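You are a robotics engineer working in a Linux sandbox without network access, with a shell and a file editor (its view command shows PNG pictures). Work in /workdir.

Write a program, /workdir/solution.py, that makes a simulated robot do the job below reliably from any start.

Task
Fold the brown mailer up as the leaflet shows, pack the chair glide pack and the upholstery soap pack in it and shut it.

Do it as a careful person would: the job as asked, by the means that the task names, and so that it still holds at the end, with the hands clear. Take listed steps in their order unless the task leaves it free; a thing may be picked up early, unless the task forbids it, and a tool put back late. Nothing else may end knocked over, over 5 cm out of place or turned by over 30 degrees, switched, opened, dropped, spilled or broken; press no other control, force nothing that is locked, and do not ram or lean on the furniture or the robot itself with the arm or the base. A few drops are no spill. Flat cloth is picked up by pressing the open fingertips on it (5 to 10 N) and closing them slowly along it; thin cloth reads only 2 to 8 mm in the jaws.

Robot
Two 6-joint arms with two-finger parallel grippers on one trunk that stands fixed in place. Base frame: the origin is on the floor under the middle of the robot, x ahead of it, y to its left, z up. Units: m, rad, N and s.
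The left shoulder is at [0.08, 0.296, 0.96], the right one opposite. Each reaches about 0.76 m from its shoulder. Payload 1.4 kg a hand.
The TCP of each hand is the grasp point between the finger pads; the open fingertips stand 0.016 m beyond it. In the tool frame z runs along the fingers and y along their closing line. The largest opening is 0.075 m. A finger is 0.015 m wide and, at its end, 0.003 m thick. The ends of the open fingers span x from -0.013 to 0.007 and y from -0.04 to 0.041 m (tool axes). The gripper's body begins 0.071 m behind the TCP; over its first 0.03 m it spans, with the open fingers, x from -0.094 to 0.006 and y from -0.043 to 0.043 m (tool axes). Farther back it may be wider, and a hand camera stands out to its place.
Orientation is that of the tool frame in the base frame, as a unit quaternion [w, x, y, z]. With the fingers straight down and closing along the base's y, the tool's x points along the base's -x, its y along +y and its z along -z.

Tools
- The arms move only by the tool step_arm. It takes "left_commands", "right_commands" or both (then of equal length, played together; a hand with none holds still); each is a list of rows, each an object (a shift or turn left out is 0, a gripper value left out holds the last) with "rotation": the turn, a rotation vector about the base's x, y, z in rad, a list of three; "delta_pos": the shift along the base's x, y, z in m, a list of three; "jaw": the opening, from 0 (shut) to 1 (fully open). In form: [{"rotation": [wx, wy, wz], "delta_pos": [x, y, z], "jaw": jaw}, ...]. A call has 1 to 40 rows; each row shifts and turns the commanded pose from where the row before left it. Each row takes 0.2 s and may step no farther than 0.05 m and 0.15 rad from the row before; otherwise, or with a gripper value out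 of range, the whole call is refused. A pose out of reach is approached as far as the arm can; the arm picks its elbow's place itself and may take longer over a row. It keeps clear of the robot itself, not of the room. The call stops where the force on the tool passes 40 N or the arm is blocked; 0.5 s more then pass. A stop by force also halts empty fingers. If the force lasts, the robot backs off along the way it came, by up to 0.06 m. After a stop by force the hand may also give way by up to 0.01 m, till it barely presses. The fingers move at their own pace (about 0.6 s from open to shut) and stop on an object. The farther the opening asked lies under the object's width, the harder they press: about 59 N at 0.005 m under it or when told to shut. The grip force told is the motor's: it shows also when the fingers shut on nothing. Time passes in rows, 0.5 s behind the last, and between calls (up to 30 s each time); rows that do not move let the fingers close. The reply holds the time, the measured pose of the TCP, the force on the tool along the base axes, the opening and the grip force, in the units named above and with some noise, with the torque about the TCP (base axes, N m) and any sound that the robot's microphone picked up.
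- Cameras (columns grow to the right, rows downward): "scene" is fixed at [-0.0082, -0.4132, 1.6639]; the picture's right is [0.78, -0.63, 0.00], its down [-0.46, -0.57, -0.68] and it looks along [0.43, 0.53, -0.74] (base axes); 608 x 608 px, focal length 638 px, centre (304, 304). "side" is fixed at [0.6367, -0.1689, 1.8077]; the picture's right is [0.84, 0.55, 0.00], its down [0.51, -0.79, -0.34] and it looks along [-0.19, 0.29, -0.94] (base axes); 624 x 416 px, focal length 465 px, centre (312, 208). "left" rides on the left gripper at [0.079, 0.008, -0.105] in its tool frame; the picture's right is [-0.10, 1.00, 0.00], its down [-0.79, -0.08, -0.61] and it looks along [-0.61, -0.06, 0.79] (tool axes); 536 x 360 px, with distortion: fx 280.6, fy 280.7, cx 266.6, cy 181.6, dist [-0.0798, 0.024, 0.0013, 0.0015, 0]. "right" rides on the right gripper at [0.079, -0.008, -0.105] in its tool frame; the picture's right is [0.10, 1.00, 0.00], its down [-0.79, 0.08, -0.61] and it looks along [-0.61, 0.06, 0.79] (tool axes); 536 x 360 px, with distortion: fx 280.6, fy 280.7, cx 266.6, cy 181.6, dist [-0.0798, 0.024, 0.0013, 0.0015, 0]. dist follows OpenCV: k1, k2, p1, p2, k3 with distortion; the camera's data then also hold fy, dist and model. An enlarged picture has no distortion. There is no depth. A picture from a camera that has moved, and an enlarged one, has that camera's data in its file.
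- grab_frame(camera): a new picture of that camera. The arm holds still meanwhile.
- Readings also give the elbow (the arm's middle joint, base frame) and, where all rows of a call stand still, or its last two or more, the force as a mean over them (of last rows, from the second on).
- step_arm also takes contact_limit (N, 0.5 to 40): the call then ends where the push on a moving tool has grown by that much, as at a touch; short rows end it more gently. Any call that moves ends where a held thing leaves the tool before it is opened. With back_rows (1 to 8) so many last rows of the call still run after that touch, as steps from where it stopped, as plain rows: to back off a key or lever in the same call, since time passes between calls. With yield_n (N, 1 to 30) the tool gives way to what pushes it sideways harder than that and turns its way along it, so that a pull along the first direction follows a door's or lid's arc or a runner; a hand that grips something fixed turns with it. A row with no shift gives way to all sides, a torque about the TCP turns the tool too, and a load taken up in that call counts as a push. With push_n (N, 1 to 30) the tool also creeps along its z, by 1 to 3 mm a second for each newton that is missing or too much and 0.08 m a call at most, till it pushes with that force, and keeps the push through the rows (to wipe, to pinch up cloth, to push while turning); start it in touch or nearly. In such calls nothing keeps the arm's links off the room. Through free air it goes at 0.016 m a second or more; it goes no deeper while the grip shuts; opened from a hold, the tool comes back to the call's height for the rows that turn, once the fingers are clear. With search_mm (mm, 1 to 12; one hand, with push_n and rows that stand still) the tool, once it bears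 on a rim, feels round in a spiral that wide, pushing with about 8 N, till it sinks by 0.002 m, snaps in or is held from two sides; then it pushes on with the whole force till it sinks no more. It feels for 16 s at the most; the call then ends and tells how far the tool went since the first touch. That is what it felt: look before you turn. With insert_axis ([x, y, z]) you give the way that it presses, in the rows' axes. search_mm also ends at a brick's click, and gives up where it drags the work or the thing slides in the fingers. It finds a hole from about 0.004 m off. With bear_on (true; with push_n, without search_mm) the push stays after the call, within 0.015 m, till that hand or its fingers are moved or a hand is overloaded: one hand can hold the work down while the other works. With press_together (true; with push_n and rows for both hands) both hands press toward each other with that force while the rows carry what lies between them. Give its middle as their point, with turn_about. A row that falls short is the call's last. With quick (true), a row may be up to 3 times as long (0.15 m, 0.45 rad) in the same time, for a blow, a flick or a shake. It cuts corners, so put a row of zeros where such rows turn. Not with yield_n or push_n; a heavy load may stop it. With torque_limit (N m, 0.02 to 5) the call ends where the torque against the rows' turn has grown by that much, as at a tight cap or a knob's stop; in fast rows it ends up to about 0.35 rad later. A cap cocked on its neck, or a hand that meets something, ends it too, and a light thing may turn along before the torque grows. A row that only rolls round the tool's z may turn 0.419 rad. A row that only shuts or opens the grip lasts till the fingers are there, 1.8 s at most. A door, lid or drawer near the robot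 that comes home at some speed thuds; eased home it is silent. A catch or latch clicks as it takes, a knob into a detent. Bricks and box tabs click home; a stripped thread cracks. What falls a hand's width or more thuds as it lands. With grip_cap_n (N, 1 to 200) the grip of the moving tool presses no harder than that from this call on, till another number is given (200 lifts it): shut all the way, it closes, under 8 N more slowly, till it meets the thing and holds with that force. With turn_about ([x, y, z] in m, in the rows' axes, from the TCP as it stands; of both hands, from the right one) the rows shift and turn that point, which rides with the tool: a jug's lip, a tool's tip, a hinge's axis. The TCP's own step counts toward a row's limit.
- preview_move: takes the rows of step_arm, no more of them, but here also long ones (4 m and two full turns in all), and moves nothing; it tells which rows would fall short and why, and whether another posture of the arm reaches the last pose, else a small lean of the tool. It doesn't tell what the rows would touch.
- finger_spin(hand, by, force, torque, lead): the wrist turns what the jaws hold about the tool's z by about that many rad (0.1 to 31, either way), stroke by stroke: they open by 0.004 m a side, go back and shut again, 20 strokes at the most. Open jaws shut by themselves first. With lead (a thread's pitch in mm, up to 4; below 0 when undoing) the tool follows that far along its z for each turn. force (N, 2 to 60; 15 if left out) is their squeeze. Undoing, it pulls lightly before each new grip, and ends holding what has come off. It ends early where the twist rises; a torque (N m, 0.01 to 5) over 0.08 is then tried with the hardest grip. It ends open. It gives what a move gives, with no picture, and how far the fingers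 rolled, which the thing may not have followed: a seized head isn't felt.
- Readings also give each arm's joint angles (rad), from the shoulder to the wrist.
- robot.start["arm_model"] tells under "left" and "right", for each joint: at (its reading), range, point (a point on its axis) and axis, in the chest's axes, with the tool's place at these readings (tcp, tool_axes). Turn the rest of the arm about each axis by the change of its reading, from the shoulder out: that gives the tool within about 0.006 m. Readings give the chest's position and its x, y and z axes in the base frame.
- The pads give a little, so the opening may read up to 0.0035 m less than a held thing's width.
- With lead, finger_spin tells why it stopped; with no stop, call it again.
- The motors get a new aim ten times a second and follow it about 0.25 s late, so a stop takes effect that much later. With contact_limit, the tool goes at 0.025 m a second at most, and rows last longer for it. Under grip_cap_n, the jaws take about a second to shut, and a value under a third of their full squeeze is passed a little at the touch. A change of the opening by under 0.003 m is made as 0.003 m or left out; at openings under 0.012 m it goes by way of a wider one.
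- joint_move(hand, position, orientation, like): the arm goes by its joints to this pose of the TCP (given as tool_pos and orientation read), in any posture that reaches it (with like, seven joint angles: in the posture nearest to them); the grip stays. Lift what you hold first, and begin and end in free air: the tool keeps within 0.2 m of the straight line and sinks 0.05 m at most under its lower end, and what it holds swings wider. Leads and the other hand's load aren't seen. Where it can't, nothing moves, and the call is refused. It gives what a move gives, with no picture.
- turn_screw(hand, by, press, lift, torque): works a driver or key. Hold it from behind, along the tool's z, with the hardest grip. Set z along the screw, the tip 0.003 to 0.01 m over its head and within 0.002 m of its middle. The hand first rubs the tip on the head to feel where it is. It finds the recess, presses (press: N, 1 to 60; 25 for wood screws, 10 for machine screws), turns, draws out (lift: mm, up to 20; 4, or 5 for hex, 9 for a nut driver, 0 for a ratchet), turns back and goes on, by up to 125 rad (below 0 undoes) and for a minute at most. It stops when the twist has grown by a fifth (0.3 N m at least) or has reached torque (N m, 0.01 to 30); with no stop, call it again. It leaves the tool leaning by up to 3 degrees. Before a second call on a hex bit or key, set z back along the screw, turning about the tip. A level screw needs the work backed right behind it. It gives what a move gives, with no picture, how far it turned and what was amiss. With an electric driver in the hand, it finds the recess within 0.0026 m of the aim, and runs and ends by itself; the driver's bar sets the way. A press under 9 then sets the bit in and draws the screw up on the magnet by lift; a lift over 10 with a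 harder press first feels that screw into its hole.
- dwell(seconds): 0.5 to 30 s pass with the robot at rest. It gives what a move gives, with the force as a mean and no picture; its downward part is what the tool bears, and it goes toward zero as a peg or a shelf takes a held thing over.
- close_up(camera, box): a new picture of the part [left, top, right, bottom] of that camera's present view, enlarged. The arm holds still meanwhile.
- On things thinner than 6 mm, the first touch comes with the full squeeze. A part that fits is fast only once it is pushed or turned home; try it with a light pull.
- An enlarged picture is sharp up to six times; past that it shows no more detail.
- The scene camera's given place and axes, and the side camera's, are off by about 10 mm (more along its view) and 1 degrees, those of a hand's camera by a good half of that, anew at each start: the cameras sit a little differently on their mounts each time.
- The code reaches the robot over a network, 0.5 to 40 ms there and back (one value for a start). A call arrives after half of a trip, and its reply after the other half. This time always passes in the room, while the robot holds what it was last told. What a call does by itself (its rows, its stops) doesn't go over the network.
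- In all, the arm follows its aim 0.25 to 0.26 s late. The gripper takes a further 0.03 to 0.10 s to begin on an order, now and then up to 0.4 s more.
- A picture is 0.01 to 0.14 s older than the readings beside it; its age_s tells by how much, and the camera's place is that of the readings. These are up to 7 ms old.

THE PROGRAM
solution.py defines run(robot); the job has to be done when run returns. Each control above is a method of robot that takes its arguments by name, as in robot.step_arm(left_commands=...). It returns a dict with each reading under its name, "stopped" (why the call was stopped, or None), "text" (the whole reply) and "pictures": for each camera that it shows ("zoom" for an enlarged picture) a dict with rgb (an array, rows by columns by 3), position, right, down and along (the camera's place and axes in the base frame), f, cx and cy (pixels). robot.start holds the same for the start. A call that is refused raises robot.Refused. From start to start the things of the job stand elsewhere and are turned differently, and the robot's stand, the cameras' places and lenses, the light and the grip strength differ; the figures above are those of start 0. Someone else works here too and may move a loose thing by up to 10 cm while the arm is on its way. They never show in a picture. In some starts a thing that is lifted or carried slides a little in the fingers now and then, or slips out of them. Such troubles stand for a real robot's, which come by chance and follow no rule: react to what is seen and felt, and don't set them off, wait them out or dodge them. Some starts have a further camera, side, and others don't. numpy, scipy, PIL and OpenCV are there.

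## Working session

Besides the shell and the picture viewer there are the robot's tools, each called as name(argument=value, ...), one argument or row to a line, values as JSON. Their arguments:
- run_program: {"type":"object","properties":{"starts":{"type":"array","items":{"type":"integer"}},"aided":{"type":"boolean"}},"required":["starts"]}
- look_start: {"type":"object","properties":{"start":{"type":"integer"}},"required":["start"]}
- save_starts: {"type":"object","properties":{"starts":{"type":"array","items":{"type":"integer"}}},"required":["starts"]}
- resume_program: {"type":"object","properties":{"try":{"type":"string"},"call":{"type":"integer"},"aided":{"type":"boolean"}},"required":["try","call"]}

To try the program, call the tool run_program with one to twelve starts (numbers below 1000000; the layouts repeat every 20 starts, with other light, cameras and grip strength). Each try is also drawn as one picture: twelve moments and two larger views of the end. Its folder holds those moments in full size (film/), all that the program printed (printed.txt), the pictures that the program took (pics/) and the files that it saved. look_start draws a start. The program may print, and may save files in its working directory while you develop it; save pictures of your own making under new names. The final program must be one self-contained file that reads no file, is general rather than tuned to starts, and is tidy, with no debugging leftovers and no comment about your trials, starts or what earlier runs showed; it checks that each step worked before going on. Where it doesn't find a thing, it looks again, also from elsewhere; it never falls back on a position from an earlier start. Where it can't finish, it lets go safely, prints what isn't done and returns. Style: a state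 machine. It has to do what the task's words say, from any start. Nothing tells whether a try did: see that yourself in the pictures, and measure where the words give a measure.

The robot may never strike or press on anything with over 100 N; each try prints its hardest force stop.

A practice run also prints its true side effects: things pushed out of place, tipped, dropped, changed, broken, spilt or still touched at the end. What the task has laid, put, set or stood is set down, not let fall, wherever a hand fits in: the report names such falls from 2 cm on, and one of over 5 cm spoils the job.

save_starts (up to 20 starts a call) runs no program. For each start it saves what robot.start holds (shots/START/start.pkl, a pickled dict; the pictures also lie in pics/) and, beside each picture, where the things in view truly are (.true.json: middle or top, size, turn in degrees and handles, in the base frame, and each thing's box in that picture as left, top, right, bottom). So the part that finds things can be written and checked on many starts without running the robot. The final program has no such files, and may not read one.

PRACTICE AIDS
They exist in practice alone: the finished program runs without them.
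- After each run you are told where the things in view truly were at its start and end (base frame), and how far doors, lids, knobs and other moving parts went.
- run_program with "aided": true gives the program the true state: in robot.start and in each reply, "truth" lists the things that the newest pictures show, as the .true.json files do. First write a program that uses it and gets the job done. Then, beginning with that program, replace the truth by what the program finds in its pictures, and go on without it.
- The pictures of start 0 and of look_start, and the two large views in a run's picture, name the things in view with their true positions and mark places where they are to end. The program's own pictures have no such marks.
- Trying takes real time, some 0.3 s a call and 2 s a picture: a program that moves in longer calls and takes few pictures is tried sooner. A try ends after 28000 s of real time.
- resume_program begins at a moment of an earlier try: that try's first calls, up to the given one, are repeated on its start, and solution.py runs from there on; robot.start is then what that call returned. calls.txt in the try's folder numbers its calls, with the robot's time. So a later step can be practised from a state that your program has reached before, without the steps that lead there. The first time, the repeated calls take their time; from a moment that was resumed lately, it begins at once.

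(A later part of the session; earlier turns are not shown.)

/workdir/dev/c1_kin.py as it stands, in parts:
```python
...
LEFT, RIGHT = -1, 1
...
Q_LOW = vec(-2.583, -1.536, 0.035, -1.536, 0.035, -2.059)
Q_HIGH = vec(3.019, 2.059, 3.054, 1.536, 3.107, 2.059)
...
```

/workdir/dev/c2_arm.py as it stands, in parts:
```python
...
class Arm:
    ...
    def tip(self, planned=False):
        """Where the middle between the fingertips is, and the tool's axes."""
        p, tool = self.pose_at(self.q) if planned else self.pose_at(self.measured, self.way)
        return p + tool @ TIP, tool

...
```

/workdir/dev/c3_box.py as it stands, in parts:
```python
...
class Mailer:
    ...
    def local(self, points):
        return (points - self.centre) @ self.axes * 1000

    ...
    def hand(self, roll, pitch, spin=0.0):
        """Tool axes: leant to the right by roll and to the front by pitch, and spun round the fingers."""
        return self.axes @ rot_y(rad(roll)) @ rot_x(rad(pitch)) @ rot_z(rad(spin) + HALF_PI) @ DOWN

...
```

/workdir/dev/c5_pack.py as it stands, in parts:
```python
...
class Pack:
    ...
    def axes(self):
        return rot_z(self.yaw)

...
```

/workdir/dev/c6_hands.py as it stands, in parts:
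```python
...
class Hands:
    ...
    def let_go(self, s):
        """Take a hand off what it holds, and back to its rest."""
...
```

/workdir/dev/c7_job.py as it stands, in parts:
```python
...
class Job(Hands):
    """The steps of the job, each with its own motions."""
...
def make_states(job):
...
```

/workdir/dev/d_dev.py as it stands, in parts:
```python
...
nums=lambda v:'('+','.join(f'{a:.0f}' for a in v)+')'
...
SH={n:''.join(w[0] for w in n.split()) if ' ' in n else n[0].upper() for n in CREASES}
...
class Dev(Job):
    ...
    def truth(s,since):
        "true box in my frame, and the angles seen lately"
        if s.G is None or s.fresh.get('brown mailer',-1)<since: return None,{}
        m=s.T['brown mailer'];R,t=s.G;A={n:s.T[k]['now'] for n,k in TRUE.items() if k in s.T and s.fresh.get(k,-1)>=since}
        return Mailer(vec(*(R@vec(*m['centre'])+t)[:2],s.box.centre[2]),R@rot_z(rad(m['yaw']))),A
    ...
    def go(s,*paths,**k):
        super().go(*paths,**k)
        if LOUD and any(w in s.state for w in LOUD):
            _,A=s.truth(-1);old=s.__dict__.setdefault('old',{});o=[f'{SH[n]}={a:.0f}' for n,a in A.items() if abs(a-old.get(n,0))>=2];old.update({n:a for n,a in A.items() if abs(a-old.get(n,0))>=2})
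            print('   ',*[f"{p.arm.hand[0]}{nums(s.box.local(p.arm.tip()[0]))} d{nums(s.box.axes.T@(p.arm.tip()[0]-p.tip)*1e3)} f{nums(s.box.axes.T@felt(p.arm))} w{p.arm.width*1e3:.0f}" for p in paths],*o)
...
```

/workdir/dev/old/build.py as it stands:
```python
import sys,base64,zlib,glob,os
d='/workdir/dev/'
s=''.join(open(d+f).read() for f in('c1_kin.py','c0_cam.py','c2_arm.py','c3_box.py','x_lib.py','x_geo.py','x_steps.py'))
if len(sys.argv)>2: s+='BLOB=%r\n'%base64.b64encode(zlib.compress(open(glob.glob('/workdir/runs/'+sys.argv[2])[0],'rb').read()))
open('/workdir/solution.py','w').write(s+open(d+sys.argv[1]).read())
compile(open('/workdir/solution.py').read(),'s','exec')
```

```bash
cd /workdir/dev; cat c3_box.py d_dev.py x2.py build.py c8_run.py c_head.py
```

```text
# ----------------------------------------------------------------- mailer
# The blank is laid out in millimetres: u to the right, v toward the lid.

THICK = 3.0
EAR = [(90.3, 59.5), (137.7, 59.5), (141.9, 63.5), (141.9, 101.2), (116.9, 115.2), (90.3, 117)]
WING = [(82.5 + 53.2 * t, 122 + 46.6 * t * t) for t in np.linspace(0, 1, 7)] + [(135.7, 204), (82.5, 222.8)]
TUCK = [(77.2, 229.5)] + [(57.2 + 20 * np.cos(a), 266 + 20 * np.sin(a)) for a in np.linspace(0, HALF_PI, 5)]
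SLOTS = [[(u + a, v + b) for a, b in ((-2.2, -11.7), (-2.2, 11.7), (2.2, 11.7), (2.2, -11.7))]
         for u in (-86.3, 86.3) for v in (-29.7, 29.7)]
FRONT = [(0, -108), (5.5, -109.5), (9.5, -113.5), (11, -119), (90.3, -119), (90.3, -56.5)]


def mirrored(half):
    return half + [(-u, v) for u, v in half[::-1] if u]


def make_panels():
    """For each panel: its parent, a point on its crease, the way away from the crease, its outline."""
    panels = {
        "base": (None, (0, 0), (0, 1), mirrored([(93.3, -56.5), (93.3, 56.5)])),
        "front": ("base", (0, -56.5), (0, -1), mirrored(FRONT)),
        "back": ("base", (0, 56.5), (0, 1), mirrored([(90.3, 56.5), (90.3, 119.4)])),
        "lid": ("back", (0, 119.4), (0, 1), mirrored([(82.5, 119.4), (82.5, 229.5)])),
        "tuck": ("lid", (0, 229.5), (0, 1), mirrored(TUCK))}
    for side, s in (("right", 1), ("left", -1)):
        for name, parent, crease, outline in (
                ("front ear", "front", 90.3, [(u, -v) for u, v in EAR[::-1]]),
                ("back ear", "back", 90.3, EAR),
                ("wing", "lid", 82.5, WING),
                ("outer", "base", 93.3, [(93.3, -57.8), (156.3, -57.8), (156.3, 57.8), (93.3, 57.8)]),
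                ("top", side + " outer", 156.3, [(156.3, -53.9), (163.2, -53.6), (163.2, 53.6), (156.3, 53.9)]),
                ("inner", side + " top", 163.2, [(163.2, -53.6), (223, -50.6), (223, 50.6), (163.2, 53.6)])):
            panels[f"{side} {name}"] = parent, (s * crease, 0), (s, 0), [(s * u, v) for u, v in outline[::s]]
    return {name: (parent, vec(*point, THICK / 2), vec(*away, 0), np.array(outline))
            for name, (parent, point, away, outline) in panels.items()}


PANELS = make_panels()
CREASES = [name for name in PANELS if name != "base"]


def panel_frame(name, angles):
    """The turn and shift that take the flat blank's points to where this panel stands."""
    parent, point, away, _ = PANELS[name]
    if parent is None:
        return np.eye(3), np.zeros(3)
    axes, shift = panel_frame(parent, angles)
    fold = turn(np.cross(away, EZ) * rad(angles[name]))
    return axes @ fold, shift + axes @ (point - fold @ point)


class Mailer:
    """Where the mailer's floor lies, and by how many degrees each crease is bent."""

    def __init__(self, centre, axes, angles=None):
        self.centre, self.axes = centre, axes
        self.angles = {**dict.fromkeys(CREASES, 0.0), **(angles or {})}

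    @property
    def yaw(self):
        return np.arctan2(self.axes[1, 0], self.axes[0, 0])

    def bent(self, angles):
        return Mailer(self.centre, self.axes, {**self.angles, **angles})

    def moved(self, shift, rotation=(0, 0, 0)):
        return Mailer(self.centre + shift, turn(rotation) @ self.axes, self.angles)

    def toward(self, other, part):
        return self.moved(part * (other.centre - self.centre), part * turn_of(other.axes @ self.axes.T))

    def at(self, u, v, z):
        return self.centre + self.axes @ vec(u, v, z) / 1000

    def way(self, u, v, z):
        return self.axes @ vec(u, v, z)

    def local(self, points):
        return (points - self.centre) @ self.axes * 1000

    def frame(self, name):
        """The panel's axes, and the place of the flat blank's origin in the panel's plane."""
        axes, shift = panel_frame(name, self.angles)
        return self.axes @ axes, self.at(*shift)

    def on(self, name, u, v, z=THICK / 2):
        axes, origin = self.frame(name)
        return origin + axes @ vec(u, v, z) / 1000

    def polygons(self):
        frames = [(self.frame(name), PANELS[name][3]) for name in PANELS]
        return [origin + (outline @ axes[:, :2].T + axes[:, 2] * THICK / 2) / 1000
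                for (axes, origin), outline in frames]

    def walls_toward(self, eye):
        """The panels that stand between an eye and the inside of the folded mailer."""
        sides = [np.prod((np.array([eye, self.at(0, 0, 15)]) - origin) @ axes[:, 2])
                 for axes, origin in map(self.frame, PANELS)]
        return [polygon for polygon, side in zip(self.polygons(), sides) if side < 0]

    def hand(self, roll, pitch, spin=0.0):
        """Tool axes: leant to the right by roll and to the front by pitch, and spun round the fingers."""
        return self.axes @ rot_y(rad(roll)) @ rot_x(rad(pitch)) @ rot_z(rad(spin) + HALF_PI) @ DOWN

    def flap(self, s):
        """How far the inner wall of this side is bent against the outer one."""
        return self.angles[NAME[s] + " top"] + self.angles[NAME[s] + " inner"]


# ---- development wrapper
import pickle,base64,zlib,time,traceback
np.set_printoptions(precision=3,suppress=True,linewidth=200)
nums=lambda v:'('+','.join(f'{a:.0f}' for a in v)+')'
TRUE={n:'brown mailer '+{'front':'front wall','back':'back wall','tuck':'tuck flap'}.get(n,n.replace('outer','outer wall').replace('inner','inner wall').replace(' top',' wall top').replace('wing','lid wing')) for n in CREASES}
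SH={n:''.join(w[0] for w in n.split()) if ' ' in n else n[0].upper() for n in CREASES}
class Spy:
    def __init__(s,robot): s.r=robot;s.Refused=robot.Refused;s.start=robot.start;s.calls=0;s.job=None;s.time=0
    def __getattr__(s,n):
        def f(**k):
            r=getattr(s.r,n)(**k);s.calls+=1;s.time=r.get('time_s',s.time)
            if s.job is not None:
                for t in r.get('truth',[]): s.job.T[t['name']]=t;s.job.fresh[t['name']]=s.calls
                if n=='grab_frame': s.job.pics.append(r['pictures'][k['camera']])
            if r.get('heard'): print('  heard',r['heard'])
            for key in r:
                if 'out of reach' in key: print('  !',key[:5],r[key][:90])
            if r.get('stopped'): print('  stop',r['stopped'][:200])
            return r
        return f
def felt(a):
    pts,ax,p,T=chain(a.hand,a.measured);J=np.cross(ax,p+T@TIP-pts);w=1/(LAG_SCATTER*STIFFNESS)
    return a.force+np.linalg.lstsq(J*w[:,None],STIFFNESS*(a.q-a.measured)*w,rcond=None)[0]
class Halt(BaseException): pass
class Dev(Job):
    G=None;n=0;state=''
    def __init__(s,robot): super().__init__(robot);s.T={};s.fresh={};s.pics=[]
    def enter(s,state,index):
        if index>=STOP: raise Halt
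        s.state=state.name;r=s.robot;s.pics=[];d={k:v for k,v in s.__dict__.items() if k!='robot'};d['index']=index;d['calls']=r.calls+1
        d['arms']={k:a.__dict__ for k,a in s.arms.items()};d['packs']=[p.__dict__ for p in s.packs];d['box']=s.box and s.box.__dict__
        if not DRY and r.calls>getattr(s,'calls0',0): r.dwell(seconds=.5);pickle.dump(d,open(f'{r.calls}.state','wb'))
        print(f'[{index}] {state.name} call {r.calls} t{r.time:.0f}')
    def truth(s,since):
        "true box in my frame, and the angles seen lately"
        if s.G is None or s.fresh.get('brown mailer',-1)<since: return None,{}
        m=s.T['brown mailer'];R,t=s.G;A={n:s.T[k]['now'] for n,k in TRUE.items() if k in s.T and s.fresh.get(k,-1)>=since}
        return Mailer(vec(*(R@vec(*m['centre'])+t)[:2],s.box.centre[2]),R@rot_z(rad(m['yaw']))),A
    def sight_blank(s,count):
        super().sight_blank(count)
        if 'brown mailer' in s.T:
            m=s.T['brown mailer'];R=rot_z(s.box.yaw-rad(m['yaw']));s.G=R,s.box.centre-R@vec(*m['centre'][:2],.74)
            print('  gauge',nums((s.box.centre-vec(*m['centre'][:2],.74))*1e3),round(np.degrees(wrap(s.box.yaw-rad(m['yaw']))),1),'mat',s.mat)
    def view(s,camera):
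        v=super().view(camera);v.raw=(s.pics[-1],(v.axes,v.place),[p for a in s.arms.values() for p in a.solids(a.hand!=camera)],v.unsteady)
        if s.state.startswith(('find','calib')): s.keep(dict(raw=[v.raw],box=s.box and s.box.__dict__,T=s.T,cam=camera),'cal')
        if s.state.startswith('pack'): s.keep(dict(raw=[v.raw],box=s.box.__dict__,T=s.T,G=s.G,state=s.state),'pk')
        return v
    def keep(s,d,kind):
        if not DRY: s.n+=1;open(f'{s.n:03d}.{kind}','wb').write(zlib.compress(pickle.dumps(d),1))
    def measure(s,views,moved,fixed):
        since=s.robot.calls-1;exp=s.box
        if CHEAT and 'side' in s.cams: s.robot.grab_frame(camera='side')
        true,A=s.truth(since);s.keep(dict(raw=[v.raw for v in views],box=exp.__dict__,moved=moved,fixed=fixed,true=true and true.__dict__,A=A,state=s.state,holding=dict(s.holding)),'look')
        got=fit_mailer(exp,views,moved,fixed);o=f'  look{s.n} '
        dev=lambda a,b:nums(b.local(a.centre)[:2])+f'y{np.degrees(wrap(a.yaw-b.yaw)):.1f}'
        if got is None: o+='LOST '
        else: o+='%d/%d '%edge_support(got,views)+'moved'+dev(got,exp)+' '+' '.join(f'{SH[n]}={got.angles[n]:.0f}' for n in CREASES if n in moved or abs(got.angles[n]-exp.angles[n])>4)
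        if true is not None:
            g=got or exp;o+=' | err'+dev(g,true)+(f" tilt{s.T['brown mailer']['tilt']}" if s.T['brown mailer']['tilt'] else '')+' '+' '.join(f'{SH[n]}:{a:.0f}' for n,a in A.items() if n in moved or abs(a-g.angles[n])>5)
            if CHEAT:
                if got is None or np.linalg.norm(g.centre-true.centre)>.004 or abs(wrap(g.yaw-true.yaw))>.035: g=true.bent(g.angles);o+=' CHEAT'
                got=g.bent({n:a for n,a in A.items() if n not in fixed})
        print(o)
        if got is None: raise Unfinished('the mailer was not seen where it should be')
        return got
    def grasp_for(s,pack,least):
        g=super().grasp_for(pack,least);t=s.T.get(pack.name);o=''
        if t and s.G: o='err'+nums(1e3*pack.axes.T@(pack.centre-s.G[0]@vec(*t['centre'])-s.G[1]))+' y%.0f'%np.degrees(wrap(2*(np.arctan2(pack.axes[1,0],pack.axes[0,0])-rad(t['yaw'])-np.arctan2(s.G[0][1,0],s.G[0][0,0])))/2)
        print('  pack',pack.centre[:2],round(np.degrees(np.arctan2(pack.axes[1,0],pack.axes[0,0]))),'fit%.2f'%pack.fit,g and g[2],o);return g
    def lies_inside(s,pack,*a):
        ok=super().lies_inside(pack,*a);t=s.T.get(pack.name);o=''
        if t and s.G: o=' true'+nums(s.box.local(s.G[0]@vec(*t['centre'])+s.G[1]))+' y%.0f'%((t['yaw']-np.degrees(s.box.yaw))%180)
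        print('  inside',ok,'fit%.2f'%pack.fit,nums(s.box.local(pack.centre)),'y%.0f'%(np.degrees(np.arctan2(pack.axes[1,0],pack.axes[0,0])-s.box.yaw)%180),o);return ok
    def pinch(s,side,*a,**k):
        try: super().pinch(side,*a,**k)
        finally: r=s.arms[side];print('  pinch',round(r.width*1e3,1),nums(s.box.local(r.tip()[0])-s.box.local(a[0])))
    def go(s,*paths,**k):
        super().go(*paths,**k)
        if LOUD and any(w in s.state for w in LOUD):
            _,A=s.truth(-1);old=s.__dict__.setdefault('old',{});o=[f'{SH[n]}={a:.0f}' for n,a in A.items() if abs(a-old.get(n,0))>=2];old.update({n:a for n,a in A.items() if abs(a-old.get(n,0))>=2})
            print('   ',*[f"{p.arm.hand[0]}{nums(s.box.local(p.arm.tip()[0]))} d{nums(s.box.axes.T@(p.arm.tip()[0]-p.tip)*1e3)} f{nums(s.box.axes.T@felt(p.arm))} w{p.arm.width*1e3:.0f}" for p in paths],*o)
    def recover(s):
        if not RECOVER:
            if 'side' in s.cams: s.robot.grab_frame(camera='side')
            raise Halt
        super().recover()
def run(robot):
    spy=Spy(robot);index=0
    if BLOB:
        d=pickle.loads(zlib.decompress(base64.b64decode(BLOB)));job=Dev.__new__(Dev);index=job.index0=d.pop('index');spy.calls=job.calls0=d.pop('calls');job.__dict__.update(d);job.robot=spy
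        def mk(c,v): o=c.__new__(c);o.__dict__.update(v);return o
        job.arms={k:mk(Arm,v) for k,v in d['arms'].items()};job.packs=[mk(Pack,{'taken_at':None,**v}) for v in d['packs']];job.box=d['box'] and mk(Mailer,d['box']);index=job.index0=[t.name for t in make_states(job)].index(job.state)
    else: job=Dev(spy);job.cams=list(robot.start['pictures']);job.T={t['name']:t for t in robot.start.get('truth',[])}
    spy.job=job;t0=time.time()
    if 'experiment' in globals(): return experiment(job)
    try: print('RESULT',work(job,make_states(job),index))
    except Halt: print('HALT')
    except Exception: print(traceback.format_exc()[-900:])
    if job.G: print('end',*[f'{SH[n]}:{a:.0f}' for n,a in job.truth(-1)[1].items() if n in('lid','tuck','left wing','right wing')])
    print(f'calls {spy.calls} t{spy.time:.0f} real {time.time()-t0:.0f}')
def experiment(job):
    st=make_states(job)[job.index0];job.state=st.name;go=Job.go;n=[0]
    def loud(*paths,**k):
        go(job,*paths,**k);n[0]+=1
        if n[0]<FIRST: return
        job.robot.grab_frame(camera=CAM if CAM in job.cams else 'scene')
        true,A=job.truth(job.robot.calls);T=job.T['brown mailer']
        print(n[0],*[f"{a.hand[0]}{nums(job.box.local(a.tip()[0]))} d{nums(job.box.axes.T@(a.tip()[0]-a.tip(True)[0])*1e3)} f{nums(job.box.axes.T@felt(a))} w{a.width*1e3:.0f}" for a in [job.arms[LEFT]]],*[f'{SH[n]}={A[n]:.0f}' for n in SHOW if n in A],true and nums(job.box.local(true.centre)[:2]),'z%.0f'%(T['centre'][2]*1e3-740),T['tilt'],depth(job,A) if 'lid' in A and 'tuck' in A else '')
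    job.go=loud
    st.act()
FIRST=7;CAM='side';SHOW=('lid','tuck')
def depth(job,A):
    a=job.arms[LEFT];p,T=a.tip();b=job.box.bent({k:A[k] for k in('lid','tuck')});c=b.local(b.on('tuck',0,229.5))[1:];y=T[:,1]*np.sign(T[:,1]@b.way(0,1,0))*a.width/2
    return 'a%.0f b%.0f'%tuple(np.linalg.norm(b.local(p+k*y)[1:]-c) for k in(-1,1))
import sys,base64,zlib,glob,os
"build.py final | build.py [state=glob] [CHEAT=1] [STOP=n] [LOUD=a,b] [RECOVER=1]"
d='/workdir/dev/'
s=''.join(open(d+f).read() for f in('c1_kin.py','c0_cam.py','c2_arm.py','c3_box.py','c4_see.py','c5_pack.py','c6_hands.py','c7_job.py'))
if sys.argv[1:]==['final']: s=open(d+'c_head.py').read()+s.replace('        job.enter(state, index)\n','').replace(': {tip} {q}','').replace('states, index=0):','states):').replace('    names = [state.name for state in states]','    names, index = [state.name for state in states], 0')+open(d+'c8_run.py').read()
else:
    o=dict(a.split('=') for a in sys.argv[1:]);s+=open(d+'d_dev.py').read()
    blob=base64.b64encode(zlib.compress(open(glob.glob('/workdir/runs/'+o['state'])[0],'rb').read())) if 'state' in o else None
    s+=f"DRY=False;CHEAT={o.get('CHEAT',0)};STOP={o.get('STOP',99)};RECOVER={o.get('RECOVER',0)};LOUD={[w for w in o.get('LOUD','').split(',') if w]}\nBLOB={blob!r}\n"
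if 'X' in locals().get('o',{}): s+=open(d+o['X']).read()
open('/workdir/solution.py','w').write(s);compile(s,'s','exec')


def run(robot):
    job = Job(robot)
    undone = work(job, make_states(job))
    if undone:
        attempt(job, "let go", job.withdraw)
        print("Not done: " + "; ".join(undone))
    else:
        print("The mailer is folded, packed and shut.")
"""Fold the brown mailer, pack the two packs in it and shut it.

The job is a state machine (make_states and work, at the end of this file). Each state is one fold or one pack,
and it is over only when the hand cameras, the jaws or the click of the tabs show that it has worked.
The flat blank, whose shape is known, first serves as the target on which both arms and their cameras are
calibrated. The arms are soft, so every motion is laid out in joint angles together with the force that it exerts.
"""
```

```bash
cd /workdir/runs; for s in 46 51; do echo == $s; grep -n -A32 'lock the left wall' 103_start$s/printed.txt | cut -c1-230 | head -40; done; sed -n 174,205p 103_start46/calls.txt | cut -c1-250
```

```text
== 46
33:[13] lock the left wall call 176 t548
34-  stop stopped in row 6 (left hand): the held thing left the tool; the commanded pose is now the measured one
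35-  heard click, click
36-  look40 263/325 moved(1,1)y0.5 L=-2 | err(0,-0)y0.3 rfe:1
37-[14] fold the right back ear call 193 t590
38-  ! right row 1 (row 1: the arm can't take that pose from this posture; short by 0.0 m and 0.052 rad
39-  look41 LOST  | err(19,-182)y55.3 tilt13 rfe:-46
40-fold the right back ear: the mailer was not seen where it should be
41-look again: a place is out of the left hand's reach: [0.657 0.202 0.876] None
42-look again: a place is out of the left hand's reach: [0.685 0.18  0.876] None
43-look again: a place is out of the left hand's reach: [0.657 0.198 0.876] None
44-recover: the mailer was lost from sight
45-look again: a place is out of the left hand's reach: [0.66  0.203 0.876] None
46-look again: a place is out of the left hand's reach: [0.685 0.18  0.876] None
47-look again: a place is out of the left hand's reach: [0.664 0.192 0.876] None
48-recover: the mailer was lost from sight
49-look again: a place is out of the left hand's reach: [0.664 0.2   0.876] None
50-look again: a place is out of the left hand's reach: [0.685 0.18  0.876] None
51-look again: a place is out of the left hand's reach: [0.683 0.183 0.876] None
52-recover: the mailer was lost from sight
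53-RESULT ['fold the right back ear', 'fold the right front ear', 'fold the right flap', 'stand the back wall up for the right wall', 'lock the right wall', 'pack the chair glide pack', 'pack the upholstery soap pack', 'fold the l
54-end L:0 T:-0 rw:-0 lw:0
55-calls 237 t676 real 864
== 51
33:[13] lock the left wall call 177 t550
34-  stop stopped in row 6 (left hand): the held thing left the tool; the commanded pose is now the measured one
35-  heard click, click
36-  look40 224/281 moved(3,1)y-0.7  | err(3,-1)y0.5 rt:47 ri:3
37-[14] fold the right back ear call 194 t591
38-  ! right row 1 (row 1: the arm can't take that pose from this posture; short by 0.0 m and 0.052 rad
39-  look41 LOST  | err(-12,-178)y45.5 tilt7 rfe:-56 rt:57 ri:4
40-fold the right back ear: the mailer was not seen where it should be
41-look again: a place is out of the left hand's reach: [0.664 0.143 0.874] None
42-look again: a place is out of the left hand's reach: [0.608 0.172 0.874] None
43-look again: a place is out of the left hand's reach: [0.673 0.131 0.874] None
44-recover: the mailer was lost from sight
45-look again: a place is out of the left hand's reach: [0.68  0.132 0.874] None
46-look again: a place is out of the left hand's reach: [0.611 0.176 0.874] None
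47-look again: a place is out of the left hand's reach: [0.673 0.135 0.874] None
48-recover: the mailer was lost from sight
49-look again: a place is out of the left hand's reach: [0.68  0.136 0.874] None
50-look again: a place is out of the left hand's reach: [0.604 0.174 0.874] None
51-look again: a place is out of the left hand's reach: [0.673 0.131 0.874] None
52-recover: the mailer was lost from sight
53-RESULT ['fold the right back ear', 'fold the right front ear', 'fold the right flap', 'stand the back wall up for the right wall', 'lock the right wall', 'pack the chair glide pack', 'pack the upholstery soap pack', 'fold the l
54-end L:-0 T:-0 rw:-0 lw:0
55-calls 238 t670 real 784
174 543.6 s grab_frame
175 543.7 s grab_frame
176 548.1 s dwell
177 550.9 s step_arm
178 552.9 s step_arm
179 556.0 s step_arm
180 560.1 s step_arm
181 566.3 s step_arm
182 568.4 s step_arm
183 569.5 s step_arm
184 570.3 s step_arm
185 572.4 s step_arm
186 575.4 s step_arm
187 580.1 s step_arm
188 581.8 s step_arm
189 583.8 s step_arm
190 588.1 s step_arm
191 588.2 s grab_frame
192 588.2 s grab_frame
193 590.3 s dwell
194 591.4 s step_arm
195 592.8 s step_arm
196 598.5 s step_arm
197 598.5 s grab_frame
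198 598.6 s grab_frame
199 605.2 s step_arm
200 607.2 s step_arm
201 608.3 s step_arm
202 611.3 s step_arm
203 615.4 s step_arm
204 615.4 s grab_frame
205 615.5 s grab_frame
```

```bash
cd /workdir/runs; for d in 103_*; do echo == $d; grep -B1 -E '^  stop|^  !' $d/printed.txt | cut -c1-170; done; ls 103_start46 103_start46/film
```

```text
== 103_start41
[13] lock the left wall call 176 t558
  stop stopped in row 6 (left hand): the held thing left the tool; the commanded pose is now the measured one
== 103_start42
[13] lock the left wall call 169 t532
  stop stopped in row 6 (left hand): the held thing left the tool; the commanded pose is now the measured one
== 103_start44
  heard click, click
  stop stopped in row 23 (right hand): the held thing left the tool; the commanded pose is now the measured one
  stop stopped in row 3 (right hand): the held thing left the tool; the commanded pose is now the measured one
== 103_start46
[13] lock the left wall call 176 t548
  stop stopped in row 6 (left hand): the held thing left the tool; the commanded pose is now the measured one
--
[14] fold the right back ear call 193 t590
  ! right row 1 (row 1: the arm can't take that pose from this posture; short by 0.0 m and 0.052 rad
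== 103_start47
[13] lock the left wall call 189 t600
  stop stopped in row 6 (left hand): the held thing left the tool; the commanded pose is now the measured one
--
[18] lock the right wall call 242 t778
  stop stopped in row 25 (right hand): the force on the tool passed its limit at 40 N (the readings are from after the stop); the commanded pose is now the measured one
== 103_start48
== 103_start51
[13] lock the left wall call 177 t550
  stop stopped in row 6 (left hand): the held thing left the tool; the commanded pose is now the measured one
--
[14] fold the right back ear call 194 t591
  ! right row 1 (row 1: the arm can't take that pose from this posture; short by 0.0 m and 0.052 rad
== 103_start53
== 103_start57
== 103_start58
[13] lock the left wall call 176 t544
  stop stopped in row 6 (left hand): the held thing left the tool; the commanded pose is now the measured one
== 103_start60
[13] lock the left wall call 190 t582
  stop stopped in row 6 (left hand): the held thing left the tool; the commanded pose is now the measured one
--
[18] lock the right wall call 243 t755
  stop stopped in row 6 (right hand): the held thing left the tool; the commanded pose is now the measured one
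== 103_start70
[18] lock the right wall call 227 t727
  stop stopped in row 6 (right hand): the held thing left the tool; the commanded pose is now the measured one
103_start46:
001.cal
002.cal
003.cal
004.cal
005.cal
006.cal
007.cal
008.look
009.cal
010.cal
011.cal
012.cal
013.cal
014.cal
015.cal
016.cal
017.cal
018.cal
019.cal
020.cal
021.cal
022.cal
023.cal
024.cal
025.cal
026.cal
027.look
028.look
029.look
030.look
031.look
032.look
033.look
034.look
035.look
036.look
037.look
038.look
039.look
040.look
041.look
104.state
113.state
135.state
147.state
161.state
169.state
17.state
176.state
193.state
24.state
63.state
72.state
81.state
88.state
95.state
calls.txt
film
film.png
pics
printed.txt
solution.py

103_start46/film:
00_0s.png
01_41s.png
02_70s.png
03_97s.png
04_136s.png
05_177s.png
06_219s.png
07_277s.png
08_345s.png
09_448s.png
10_572s.png
11_676s.png
```

```bash
cd /workdir/dev; cat > x3.py <<'E'
def experiment(job):
    states=make_states(job);go=Job.go;n=[0];step=job.robot.r.step_arm
    def loud(*paths,**k):
        go(job,*paths,**k);n[0]+=1
        if n[0]<FIRST: return
        if CAM: job.robot.grab_frame(camera=CAM if CAM in job.cams else 'scene')
        true,A=job.truth(job.robot.calls);T=job.T['brown mailer']
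        print(n[0],job.robot.calls,*[f"{a.hand[0]}{nums(job.box.local(a.tip()[0]))} d{nums(job.box.axes.T@(a.tip()[0]-a.tip(True)[0])*1e3)} F{nums(job.box.axes.T@a.force)} t{nums(1e3*job.box.axes.T@(a.told[0]-a.reading[0]))} w{a.width*1e3:.0f}" for a in job.arms.values()],*[f'{SH[n]}={A[n]:.0f}' for n in SHOW if n in A],true and nums(job.box.local(true.centre)[:2]),T['tilt'])
    job.go=loud
    for st in states[job.index0:job.index0+NST]:
        job.state=st.name;print('--',st.name);st.act()
E
cat x3.py > x3a.py; echo "FIRST=4;NST=2;CAM='side';SHOW=('front',)" >> x3a.py; python3 build.py state='103_start46/176.state' X=x3a.py
```

```text
(no output)
```

resume_program(
  try="103_start46",
  call=176,
  aided=true,
)

```text
start 46: the program ran to its end; ended at 654 s after 56 calls; force stops 0; side effects: mailer front is still touched; picture: runs/104_start46/film.png
truly, at the start (base frame, m): brown mailer middle [0.311, 0.258, 0.741], turned -100.0 degrees; chair glide pack middle [0.517, -0.069, 0.749], turned 130.0 degrees; brown mailer inside top [0.315, 0.258, 0.743], turned -100.0 degrees; upholstery soap pack middle [0.504, -0.188, 0.749], turned 93.0 degrees; brown mailer back wall middle [0.398, 0.244, 0.741], turned to -0.0 degrees (shut 90.0, open 0.0); brown mailer front wall middle [0.224, 0.273, 0.741], turned to 0.0 degrees (shut 90.0, open 0.0); brown mailer right outer wall middle [0.29, 0.135, 0.741], turned to -0.0 degrees (shut 90.0, open 0.0); brown mailer right back ear middle [0.377, 0.131, 0.741], turned to 0.0 degrees (shut 90.0, open 0.0); brown mailer right front ear middle [0.206, 0.16, 0.741], turned to -0.0 degrees (shut 90.0, open 0.0); brown mailer right wall top middle [0.284, 0.101, 0.741], turned to 0.0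 degrees (shut 90.0, open 0.0); brown mailer left outer wall middle [0.332, 0.382, 0.741], turned to -0.0 degrees (shut 90.0, open 0.0); brown mailer left back ear middle [0.415, 0.357, 0.741], turned to 0.0 degrees (shut 90.0, open 0.0); brown mailer left front ear middle [0.245, 0.386, 0.741], turned to -0.0 degrees (shut 90.0, open 0.0); brown mailer lid middle [0.483, 0.229, 0.741], turned to -0.0 degrees (shut 90.0, open 0.0); brown mailer right inner wall middle [0.278, 0.067, 0.741], turned to 0.0 degrees (shut 90.0, open 0.0); brown mailer left wall top middle [0.337, 0.416, 0.741], turned to 0.0 degrees (shut 90.0, open 0.0)
truly, at the end (base frame, m): brown mailer middle [0.436, 0.201, 0.742], turned -90.0 degrees; chair glide pack middle [0.517, -0.069, 0.749], turned 130.0 degrees; brown mailer inside top [0.44, 0.201, 0.743], turned -90.0 degrees; upholstery soap pack middle [0.504, -0.188, 0.749], turned 93.0 degrees; brown mailer front wall middle [0.379, 0.201, 0.773], turned to 90.0 degrees (shut 90.0, open 0.0); brown mailer left inner wall middle [0.435, 0.287, 0.775], turned to 98.7 degrees (shut 90.0, open 0.0); brown mailer left outer wall middle [0.435, 0.294, 0.773], turned to 89.6 degrees (shut 90.0, open 0.0); brown mailer left wall top middle [0.435, 0.291, 0.805], turned to 80.6 degrees (shut 90.0, open 0.0); brown mailer left back ear middle [0.467, 0.291, 0.772], turned to 89.5 degrees (shut 90.0, open 0.0); brown mailer right inner wall middle [0.436, 0.022, 0.772], turned to 2.7 degrees (shut 90.0, open 0.0); brown mailer back wall middle [0.493, 0.201, 0.773], turned to 88.8 degrees (shut 90.0, open 0.0); brown mailer right lid wing middle [0.495, 0.096, 0.86], turned to -0.3 degrees (shut 90.0, open 0.0); brown mailer left lid wing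 middle [0.494, 0.306, 0.86], turned to 0.0 degrees (shut 90.0, open 0.0); brown mailer right front ear middle [0.38, 0.086, 0.772], turned to 1.0 degrees (shut 90.0, open 0.0); brown mailer right wall top middle [0.436, 0.042, 0.745], turned to 50.3 degrees (shut 90.0, open 0.0); brown mailer lid middle [0.495, 0.201, 0.859], turned to -0.1 degrees (shut 90.0, open 0.0)
truly, parts that move: brown mailer back wall turns from 90 (shut) to 0 (open) degrees: -0 at the start, -0.5 to 139.9 on the way, 88.8 at the end; brown mailer front wall turns from 90 (shut) to 0 (open) degrees: 0 at the start, 0 to 90.2 on the way, 90 at the end; brown mailer right outer wall turns from 90 (shut) to 0 (open) degrees: -0 at the start, -0 to 2.5 on the way, 0.5 at the end; brown mailer right back ear turns from 90 (shut) to 0 (open) degrees: 0 at the start, -7.8 to 161.2 on the way, 161.2 at the end; brown mailer right front ear turns from 90 (shut) to 0 (open) degrees: -0 at the start, -0 to 1.3 on the way, 1 at the end; brown mailer right wall top turns from 90 (shut) to 0 (open) degrees: 0 at the start, 0 to 52.3 on the way, 50.3 at the end; brown mailer left outer wall turns from 90 (shut) to 0 (open) degrees: -0 at the start, -3.6 to 90 on the way, 89.6 at the end; brown mailer left back ear turns from 90 (shut) to 0 (open) degrees: 0 at the start, -7.8 to 159.4 on the way, 89.5 at the end
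9,-53) w2 F=89 (2,1) 0
7 189 l(-91,-9,9) d(-1,-9,-6) F(0,0,0) t(1,11,12) w8 r(49,-58,34) d(-1,5,4) F(0,0,-10) t(38,-29,-53) w2 F=89 (2,1) 0
  heard click, click
8 191 l(-91,-11,5) d(-1,-11,1) F(0,0,-14) t(-8,-52,-38) w9 r(49,-58,34) d(-2,6,5) F(0,0,-10) t(38,-29,-52) w2 F=89 (2,1) 0
9 193 l(-91,-8,7) d(-1,-8,3) F(0,0,0) t(0,4,-9) w9 r(49,-58,34) d(-1,6,5) F(0,0,-10) t(38,-29,-52) w2 F=89 (2,1) 0
10 195 l(-94,-9,8) d(-4,-9,4) F(0,0,0) t(3,4,-11) w26 r(49,-58,34) d(-1,6,5) F(0,0,-10) t(38,-29,-53) w2 F=89 (2,1) 0
11 197 l(-92,-57,122) d(1,4,2) F(0,0,0) t(1,1,8) w26 r(49,-58,35) d(-1,6,5) F(0,0,-10) t(38,-29,-53) w2 F=89 (2,1) 0
12 199 l(-196,-20,135) d(-1,0,0) F(0,0,0) t(1,1,-2) w0 r(49,-58,35) d(-1,6,5) F(0,0,-10) t(38,-29,-53) w2 F=89 (2,1) 0
  look40 271/327 moved(1,1)y0.3 L=-2 | err(-0,-0)y0.1 rfe:1
-- fold the right back ear
13 203 l(-197,-19,135) d(-1,1,0) F(0,0,0) t(1,1,-3) w0 r(46,-58,37) d(-2,7,7) F(0,0,0) t(4,-7,-14) w2 F=89 (0,0) 0
14 205 l(-197,-19,135) d(-1,1,0) F(0,0,0) t(1,0,-3) w0 r(89,-65,101) d(-2,-1,-4) F(0,0,0) t(5,-2,11) w32 F=89 (-1,1) 0
15 207 l(-197,-18,135) d(-1,1,0) F(0,0,0) t(1,0,-3) w0 r(195,-22,132) d(0,-2,-3) F(0,0,0) t(-1,2,-0) w0 (-1,1) 0
  look41 597/674 moved(-1,2)y-0.0 rfe=-1 | err(-0,2)y0.1 
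16 211 l(-78,-57,78) d(-1,-0,0) F(0,0,0) t(5,0,4) w41 r(196,-23,133) d(-0,-1,-2) F(0,0,0) t(-1,1,-0) w0 F=89 (0,-2) 0
17 213 l(-50,-55,31) d(0,1,1) F(0,0,0) t(-0,-7,-8) w2 r(197,-24,133) d(0,-2,-2) F(0,0,0) t(-1,1,-0) w0 F=90 (0,1) 0
  pinch 2.0 (0,1,1)
18 215 l(-50,-54,32) d(0,2,2) F(0,0,0) t(2,-1,-4) w2 r(196,-23,132) d(0,-1,-3) F(0,0,0) t(-1,1,-0) w0 F=90 (0,2) 1
19 217 l(-51,-53,29) d(-1,3,-0) F(0,0,-10) t(-8,-22,-13) w2 r(231,-6,132) d(0,-1,-3) F(0,0,0) t(-1,0,-0) w0 F=90 (1,5) 0
20 219 l(-51,-52,29) d(-1,4,-0) F(0,0,-10) t(-8,-22,-13) w2 r(198,-22,130) d(3,-2,-5) F(0,0,0) t(-3,2,11) w0 F=90 (1,5) 0
  look42 291/342 moved(1,5)y0.8 rt=55 ri=-5 | err(-0,0)y1.0 rt:50 ri:3
21 223 l(-52,-57,29) d(-1,3,-1) F(0,0,-10) t(-8,-22,-13) w2 r(154,69,62) d(-0,-3,-2) F(0,0,0) t(3,-1,-11) w0 F=90 (0,-0) 0
22 225 l(-52,-57,29) d(-1,3,-0) F(0,0,-10) t(-8,-21,-13) w2 r(58,39,37) d(-1,-0,2) F(-1,1,-0) t(0,7,-3) w0 F=90 (0,-0) 0
23 228 l(-53,-57,29) d(-1,3,-0) F(0,0,-10) t(-7,-21,-13) w2 r(123,-57,108) d(-1,2,-2) F(0,0,0) t(5,-5,5) w0 F=90 (0,-0) 0
24 230 l(-53,-57,29) d(-1,3,-0) F(0,0,-10) t(-7,-21,-13) w2 r(196,-22,132) d(1,-2,-3) F(0,0,0) t(-1,2,-0) w0 F=90 (0,-0) 0
  look43 306/361 moved(-1,-0)y-0.2 rbe=101 rw=-1 | err(-1,-0)y0.9 rw:-0 rt:50 ri:3
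```

```bash
cd /workdir/runs; head -12 104_start46/printed.txt | cut -c1-220; grep -n "def play" -A32 103_start46/solution.py | diff - <(grep -n "def play" -A32 104_start46/solution.py); ls 103_start46/pics | tail -12
```

```text
-- lock the left wall
4 181 l(-72,3,77) d(-2,3,1) F(2,0,0) t(10,-6,5) w75 r(48,-58,35) d(-2,5,5) F(0,0,-10) t(38,-28,-53) w2 F=90 (1,-1) 0
5 183 l(-74,-12,5) d(1,-12,-2) F(2,0,-8) t(-1,-25,-23) w42 r(49,-58,35) d(-1,6,5) F(0,0,-10) t(38,-29,-53) w2 F=90 (2,0) 0
  stop stopped in row 6 (left hand): the held thing left the tool; the commanded pose is now the measured one
6 187 l(-85,-9,8) d(-3,-9,-7) F(0,0,-2) t(-1,6,9) w27 r(49,-58,34) d(-1,5,4) F(0,0,-10) t(38,-29,-53) w2 F=89 (2,1) 0
7 189 l(-91,-9,9) d(-1,-9,-6) F(0,0,0) t(1,11,12) w8 r(49,-58,34) d(-1,5,4) F(0,0,-10) t(38,-29,-53) w2 F=89 (2,1) 0
  heard click, click
8 191 l(-91,-11,5) d(-1,-11,1) F(0,0,-14) t(-8,-52,-38) w9 r(49,-58,34) d(-2,6,5) F(0,0,-10) t(38,-29,-52) w2 F=89 (2,1) 0
9 193 l(-91,-8,7) d(-1,-8,3) F(0,0,0) t(0,4,-9) w9 r(49,-58,34) d(-1,6,5) F(0,0,-10) t(38,-29,-52) w2 F=89 (2,1) 0
10 195 l(-94,-9,8) d(-4,-9,4) F(0,0,0) t(3,4,-11) w26 r(49,-58,34) d(-1,6,5) F(0,0,-10) t(38,-29,-53) w2 F=89 (2,1) 0
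11 197 l(-92,-57,122) d(1,4,2) F(0,0,0) t(1,1,8) w26 r(49,-58,35) d(-1,6,5) F(0,0,-10) t(38,-29,-53) w2 F=89 (2,1) 0
12 199 l(-196,-20,135) d(-1,0,0) F(0,0,0) t(1,1,-2) w0 r(49,-58,35) d(-1,6,5) F(0,0,-10) t(38,-29,-53) w2 F=89 (2,1) 0
271_left.json
271_left.png
272_right.json
272_right.png
274_left.json
274_left.png
275_right.json
275_right.png
278_left.json
278_left.png
279_right.json
279_right.png
```

View /workdir/runs/103_start46/film.png

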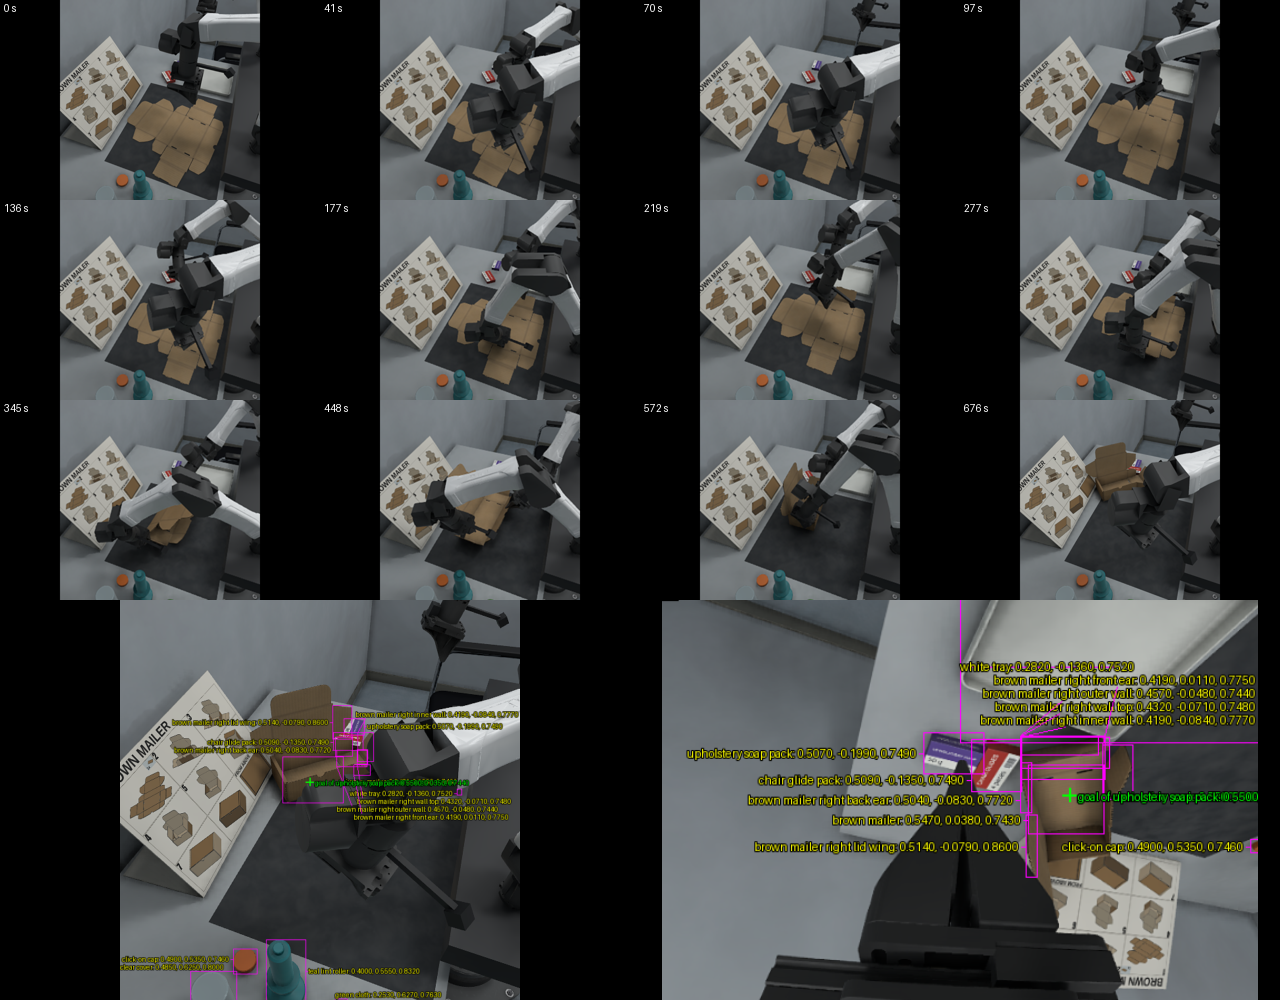

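```bash
cd /workdir/runs; sed -n 198,210p 104_start46/calls.txt; sed -n 192,199p 103_start51/calls.txt; ls -la 103_start46/pics | head -5; grep -rh "out of reach" --include=printed.txt . | sort | uniq -c | sort -rn | head; grep -r "^  !" --include=printed.txt . | cut -c1-200 | tail -30
```

```text
198 590.2 s step_arm
199 590.2 s grab_frame
200 590.3 s grab_frame
201 590.5 s grab_frame
202 593.2 s step_arm
203 593.2 s grab_frame
204 596.2 s step_arm
205 596.2 s grab_frame
206 600.8 s step_arm
207 600.9 s grab_frame
208 600.9 s grab_frame
209 601.0 s grab_frame
210 606.7 s step_arm
192 588.7 s grab_frame
193 588.8 s grab_frame
194 590.8 s dwell
195 592.0 s step_arm
196 593.8 s step_arm
197 598.9 s step_arm
198 599.0 s grab_frame
199 599.0 s grab_frame
total 23392
drwxr-xr-x 2 agent agent   4096 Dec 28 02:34 .
drwxr-xr-x 4 agent agent   4096 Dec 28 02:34 ..
-rw-r--r-- 1 agent agent    276 Jan  1  1970 000_left.json
-rw-r--r-- 1 agent agent 305932 Jan  1  1970 000_left.png
      3    ! right hand out of reach, approached as far as the arm can row 1 (row 1: the arm can't take that pose from this posture; short by 0.0 m and 0.07 rad)
      1 pack the upholstery soap pack: the upholstery soap pack is out of reach
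      1 left hand out of reach, approached as far as the arm can: row 2 (row 2: joint 4 at its end (1 is at the shoulder); short by 0.004 m and 0.0 rad)
      1 chest axes: [[1.0, 0.0, 0.0], [0.0, 1.0, 0.0], [0.0, 0.0, 1.0]] dict_keys(['stopped', 'text', 'time_s', 'left_tool_pos', 'left_orientation', 'left_wrist_force', 'left_ft_torque', 'left_gripper_width', 'left_finger_force', 'left_joint angles', 'left_elbow', 'left hand out of reach, approached as far as the arm can', 'right_tool_pos', 'right_orientation', 'right_wrist_force', 'right_ft_torque', 'right_gripper_width', 'right_finger_force', 'right_joint angles', 'right_elbow', "left joints allow a turn about the tool's z of", 'chest position', 'chest axes', 'truth', 'pictures']) dict_keys([])
      1 ['time_s: 827.1', "right hand out of reach, approached as far as the arm can: row 1 (row 1: the arm can't take that pose from this posture; short by 0.0 m and 0.07 rad)", "right joints allow a turn about the tool's z of: [1.047, -2.967]"]
      1    ! right hand out of reach, approached as far as the arm can row 9 (row 9: the arm would meet the other arm; short by 0.016 m and 0.052 rad)
      1    ! right hand out of reach, approached as far as the arm can row 5 (row 5: the arm would meet the other arm; short by 0.009 m and 0.017 rad)
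      1    ! left hand out of reach, approached as far as the arm can row 1 (row 1: the arm can't take that pose from this posture; short by 0.0 m and 0.052 rad)
./103_start46/printed.txt:  ! right row 1 (row 1: the arm can't take that pose from this posture; short by 0.0 m and 0.052 rad
./103_start51/printed.txt:  ! right row 1 (row 1: the arm can't take that pose from this posture; short by 0.0 m and 0.052 rad
```

```bash
cd /workdir/dev; cat > x4.py <<'E'
def experiment(job):
    step=job.robot.r.step_arm;a=job.arms[RIGHT]
    print('q',a.q,'aim',a.aim,'meas',a.measured,Q_LOW,Q_HIGH)
    class R:
        def __getattr__(s,n): return getattr(r0,n)
        def step_arm(s,**k):
            r=step(**k);print(len(k['right_commands']),k['right_commands'][0]);print(r['text'][:150],[ (x,r[x]) for x in r if x.startswith('right')]);print('aim',a.aim);return r
    r0=job.robot.r;job.robot.r=R()
    job.let_go(RIGHT)
E
python3 build.py state='103_start46/193.state' X=x4.py
```

```text
(no output)
```

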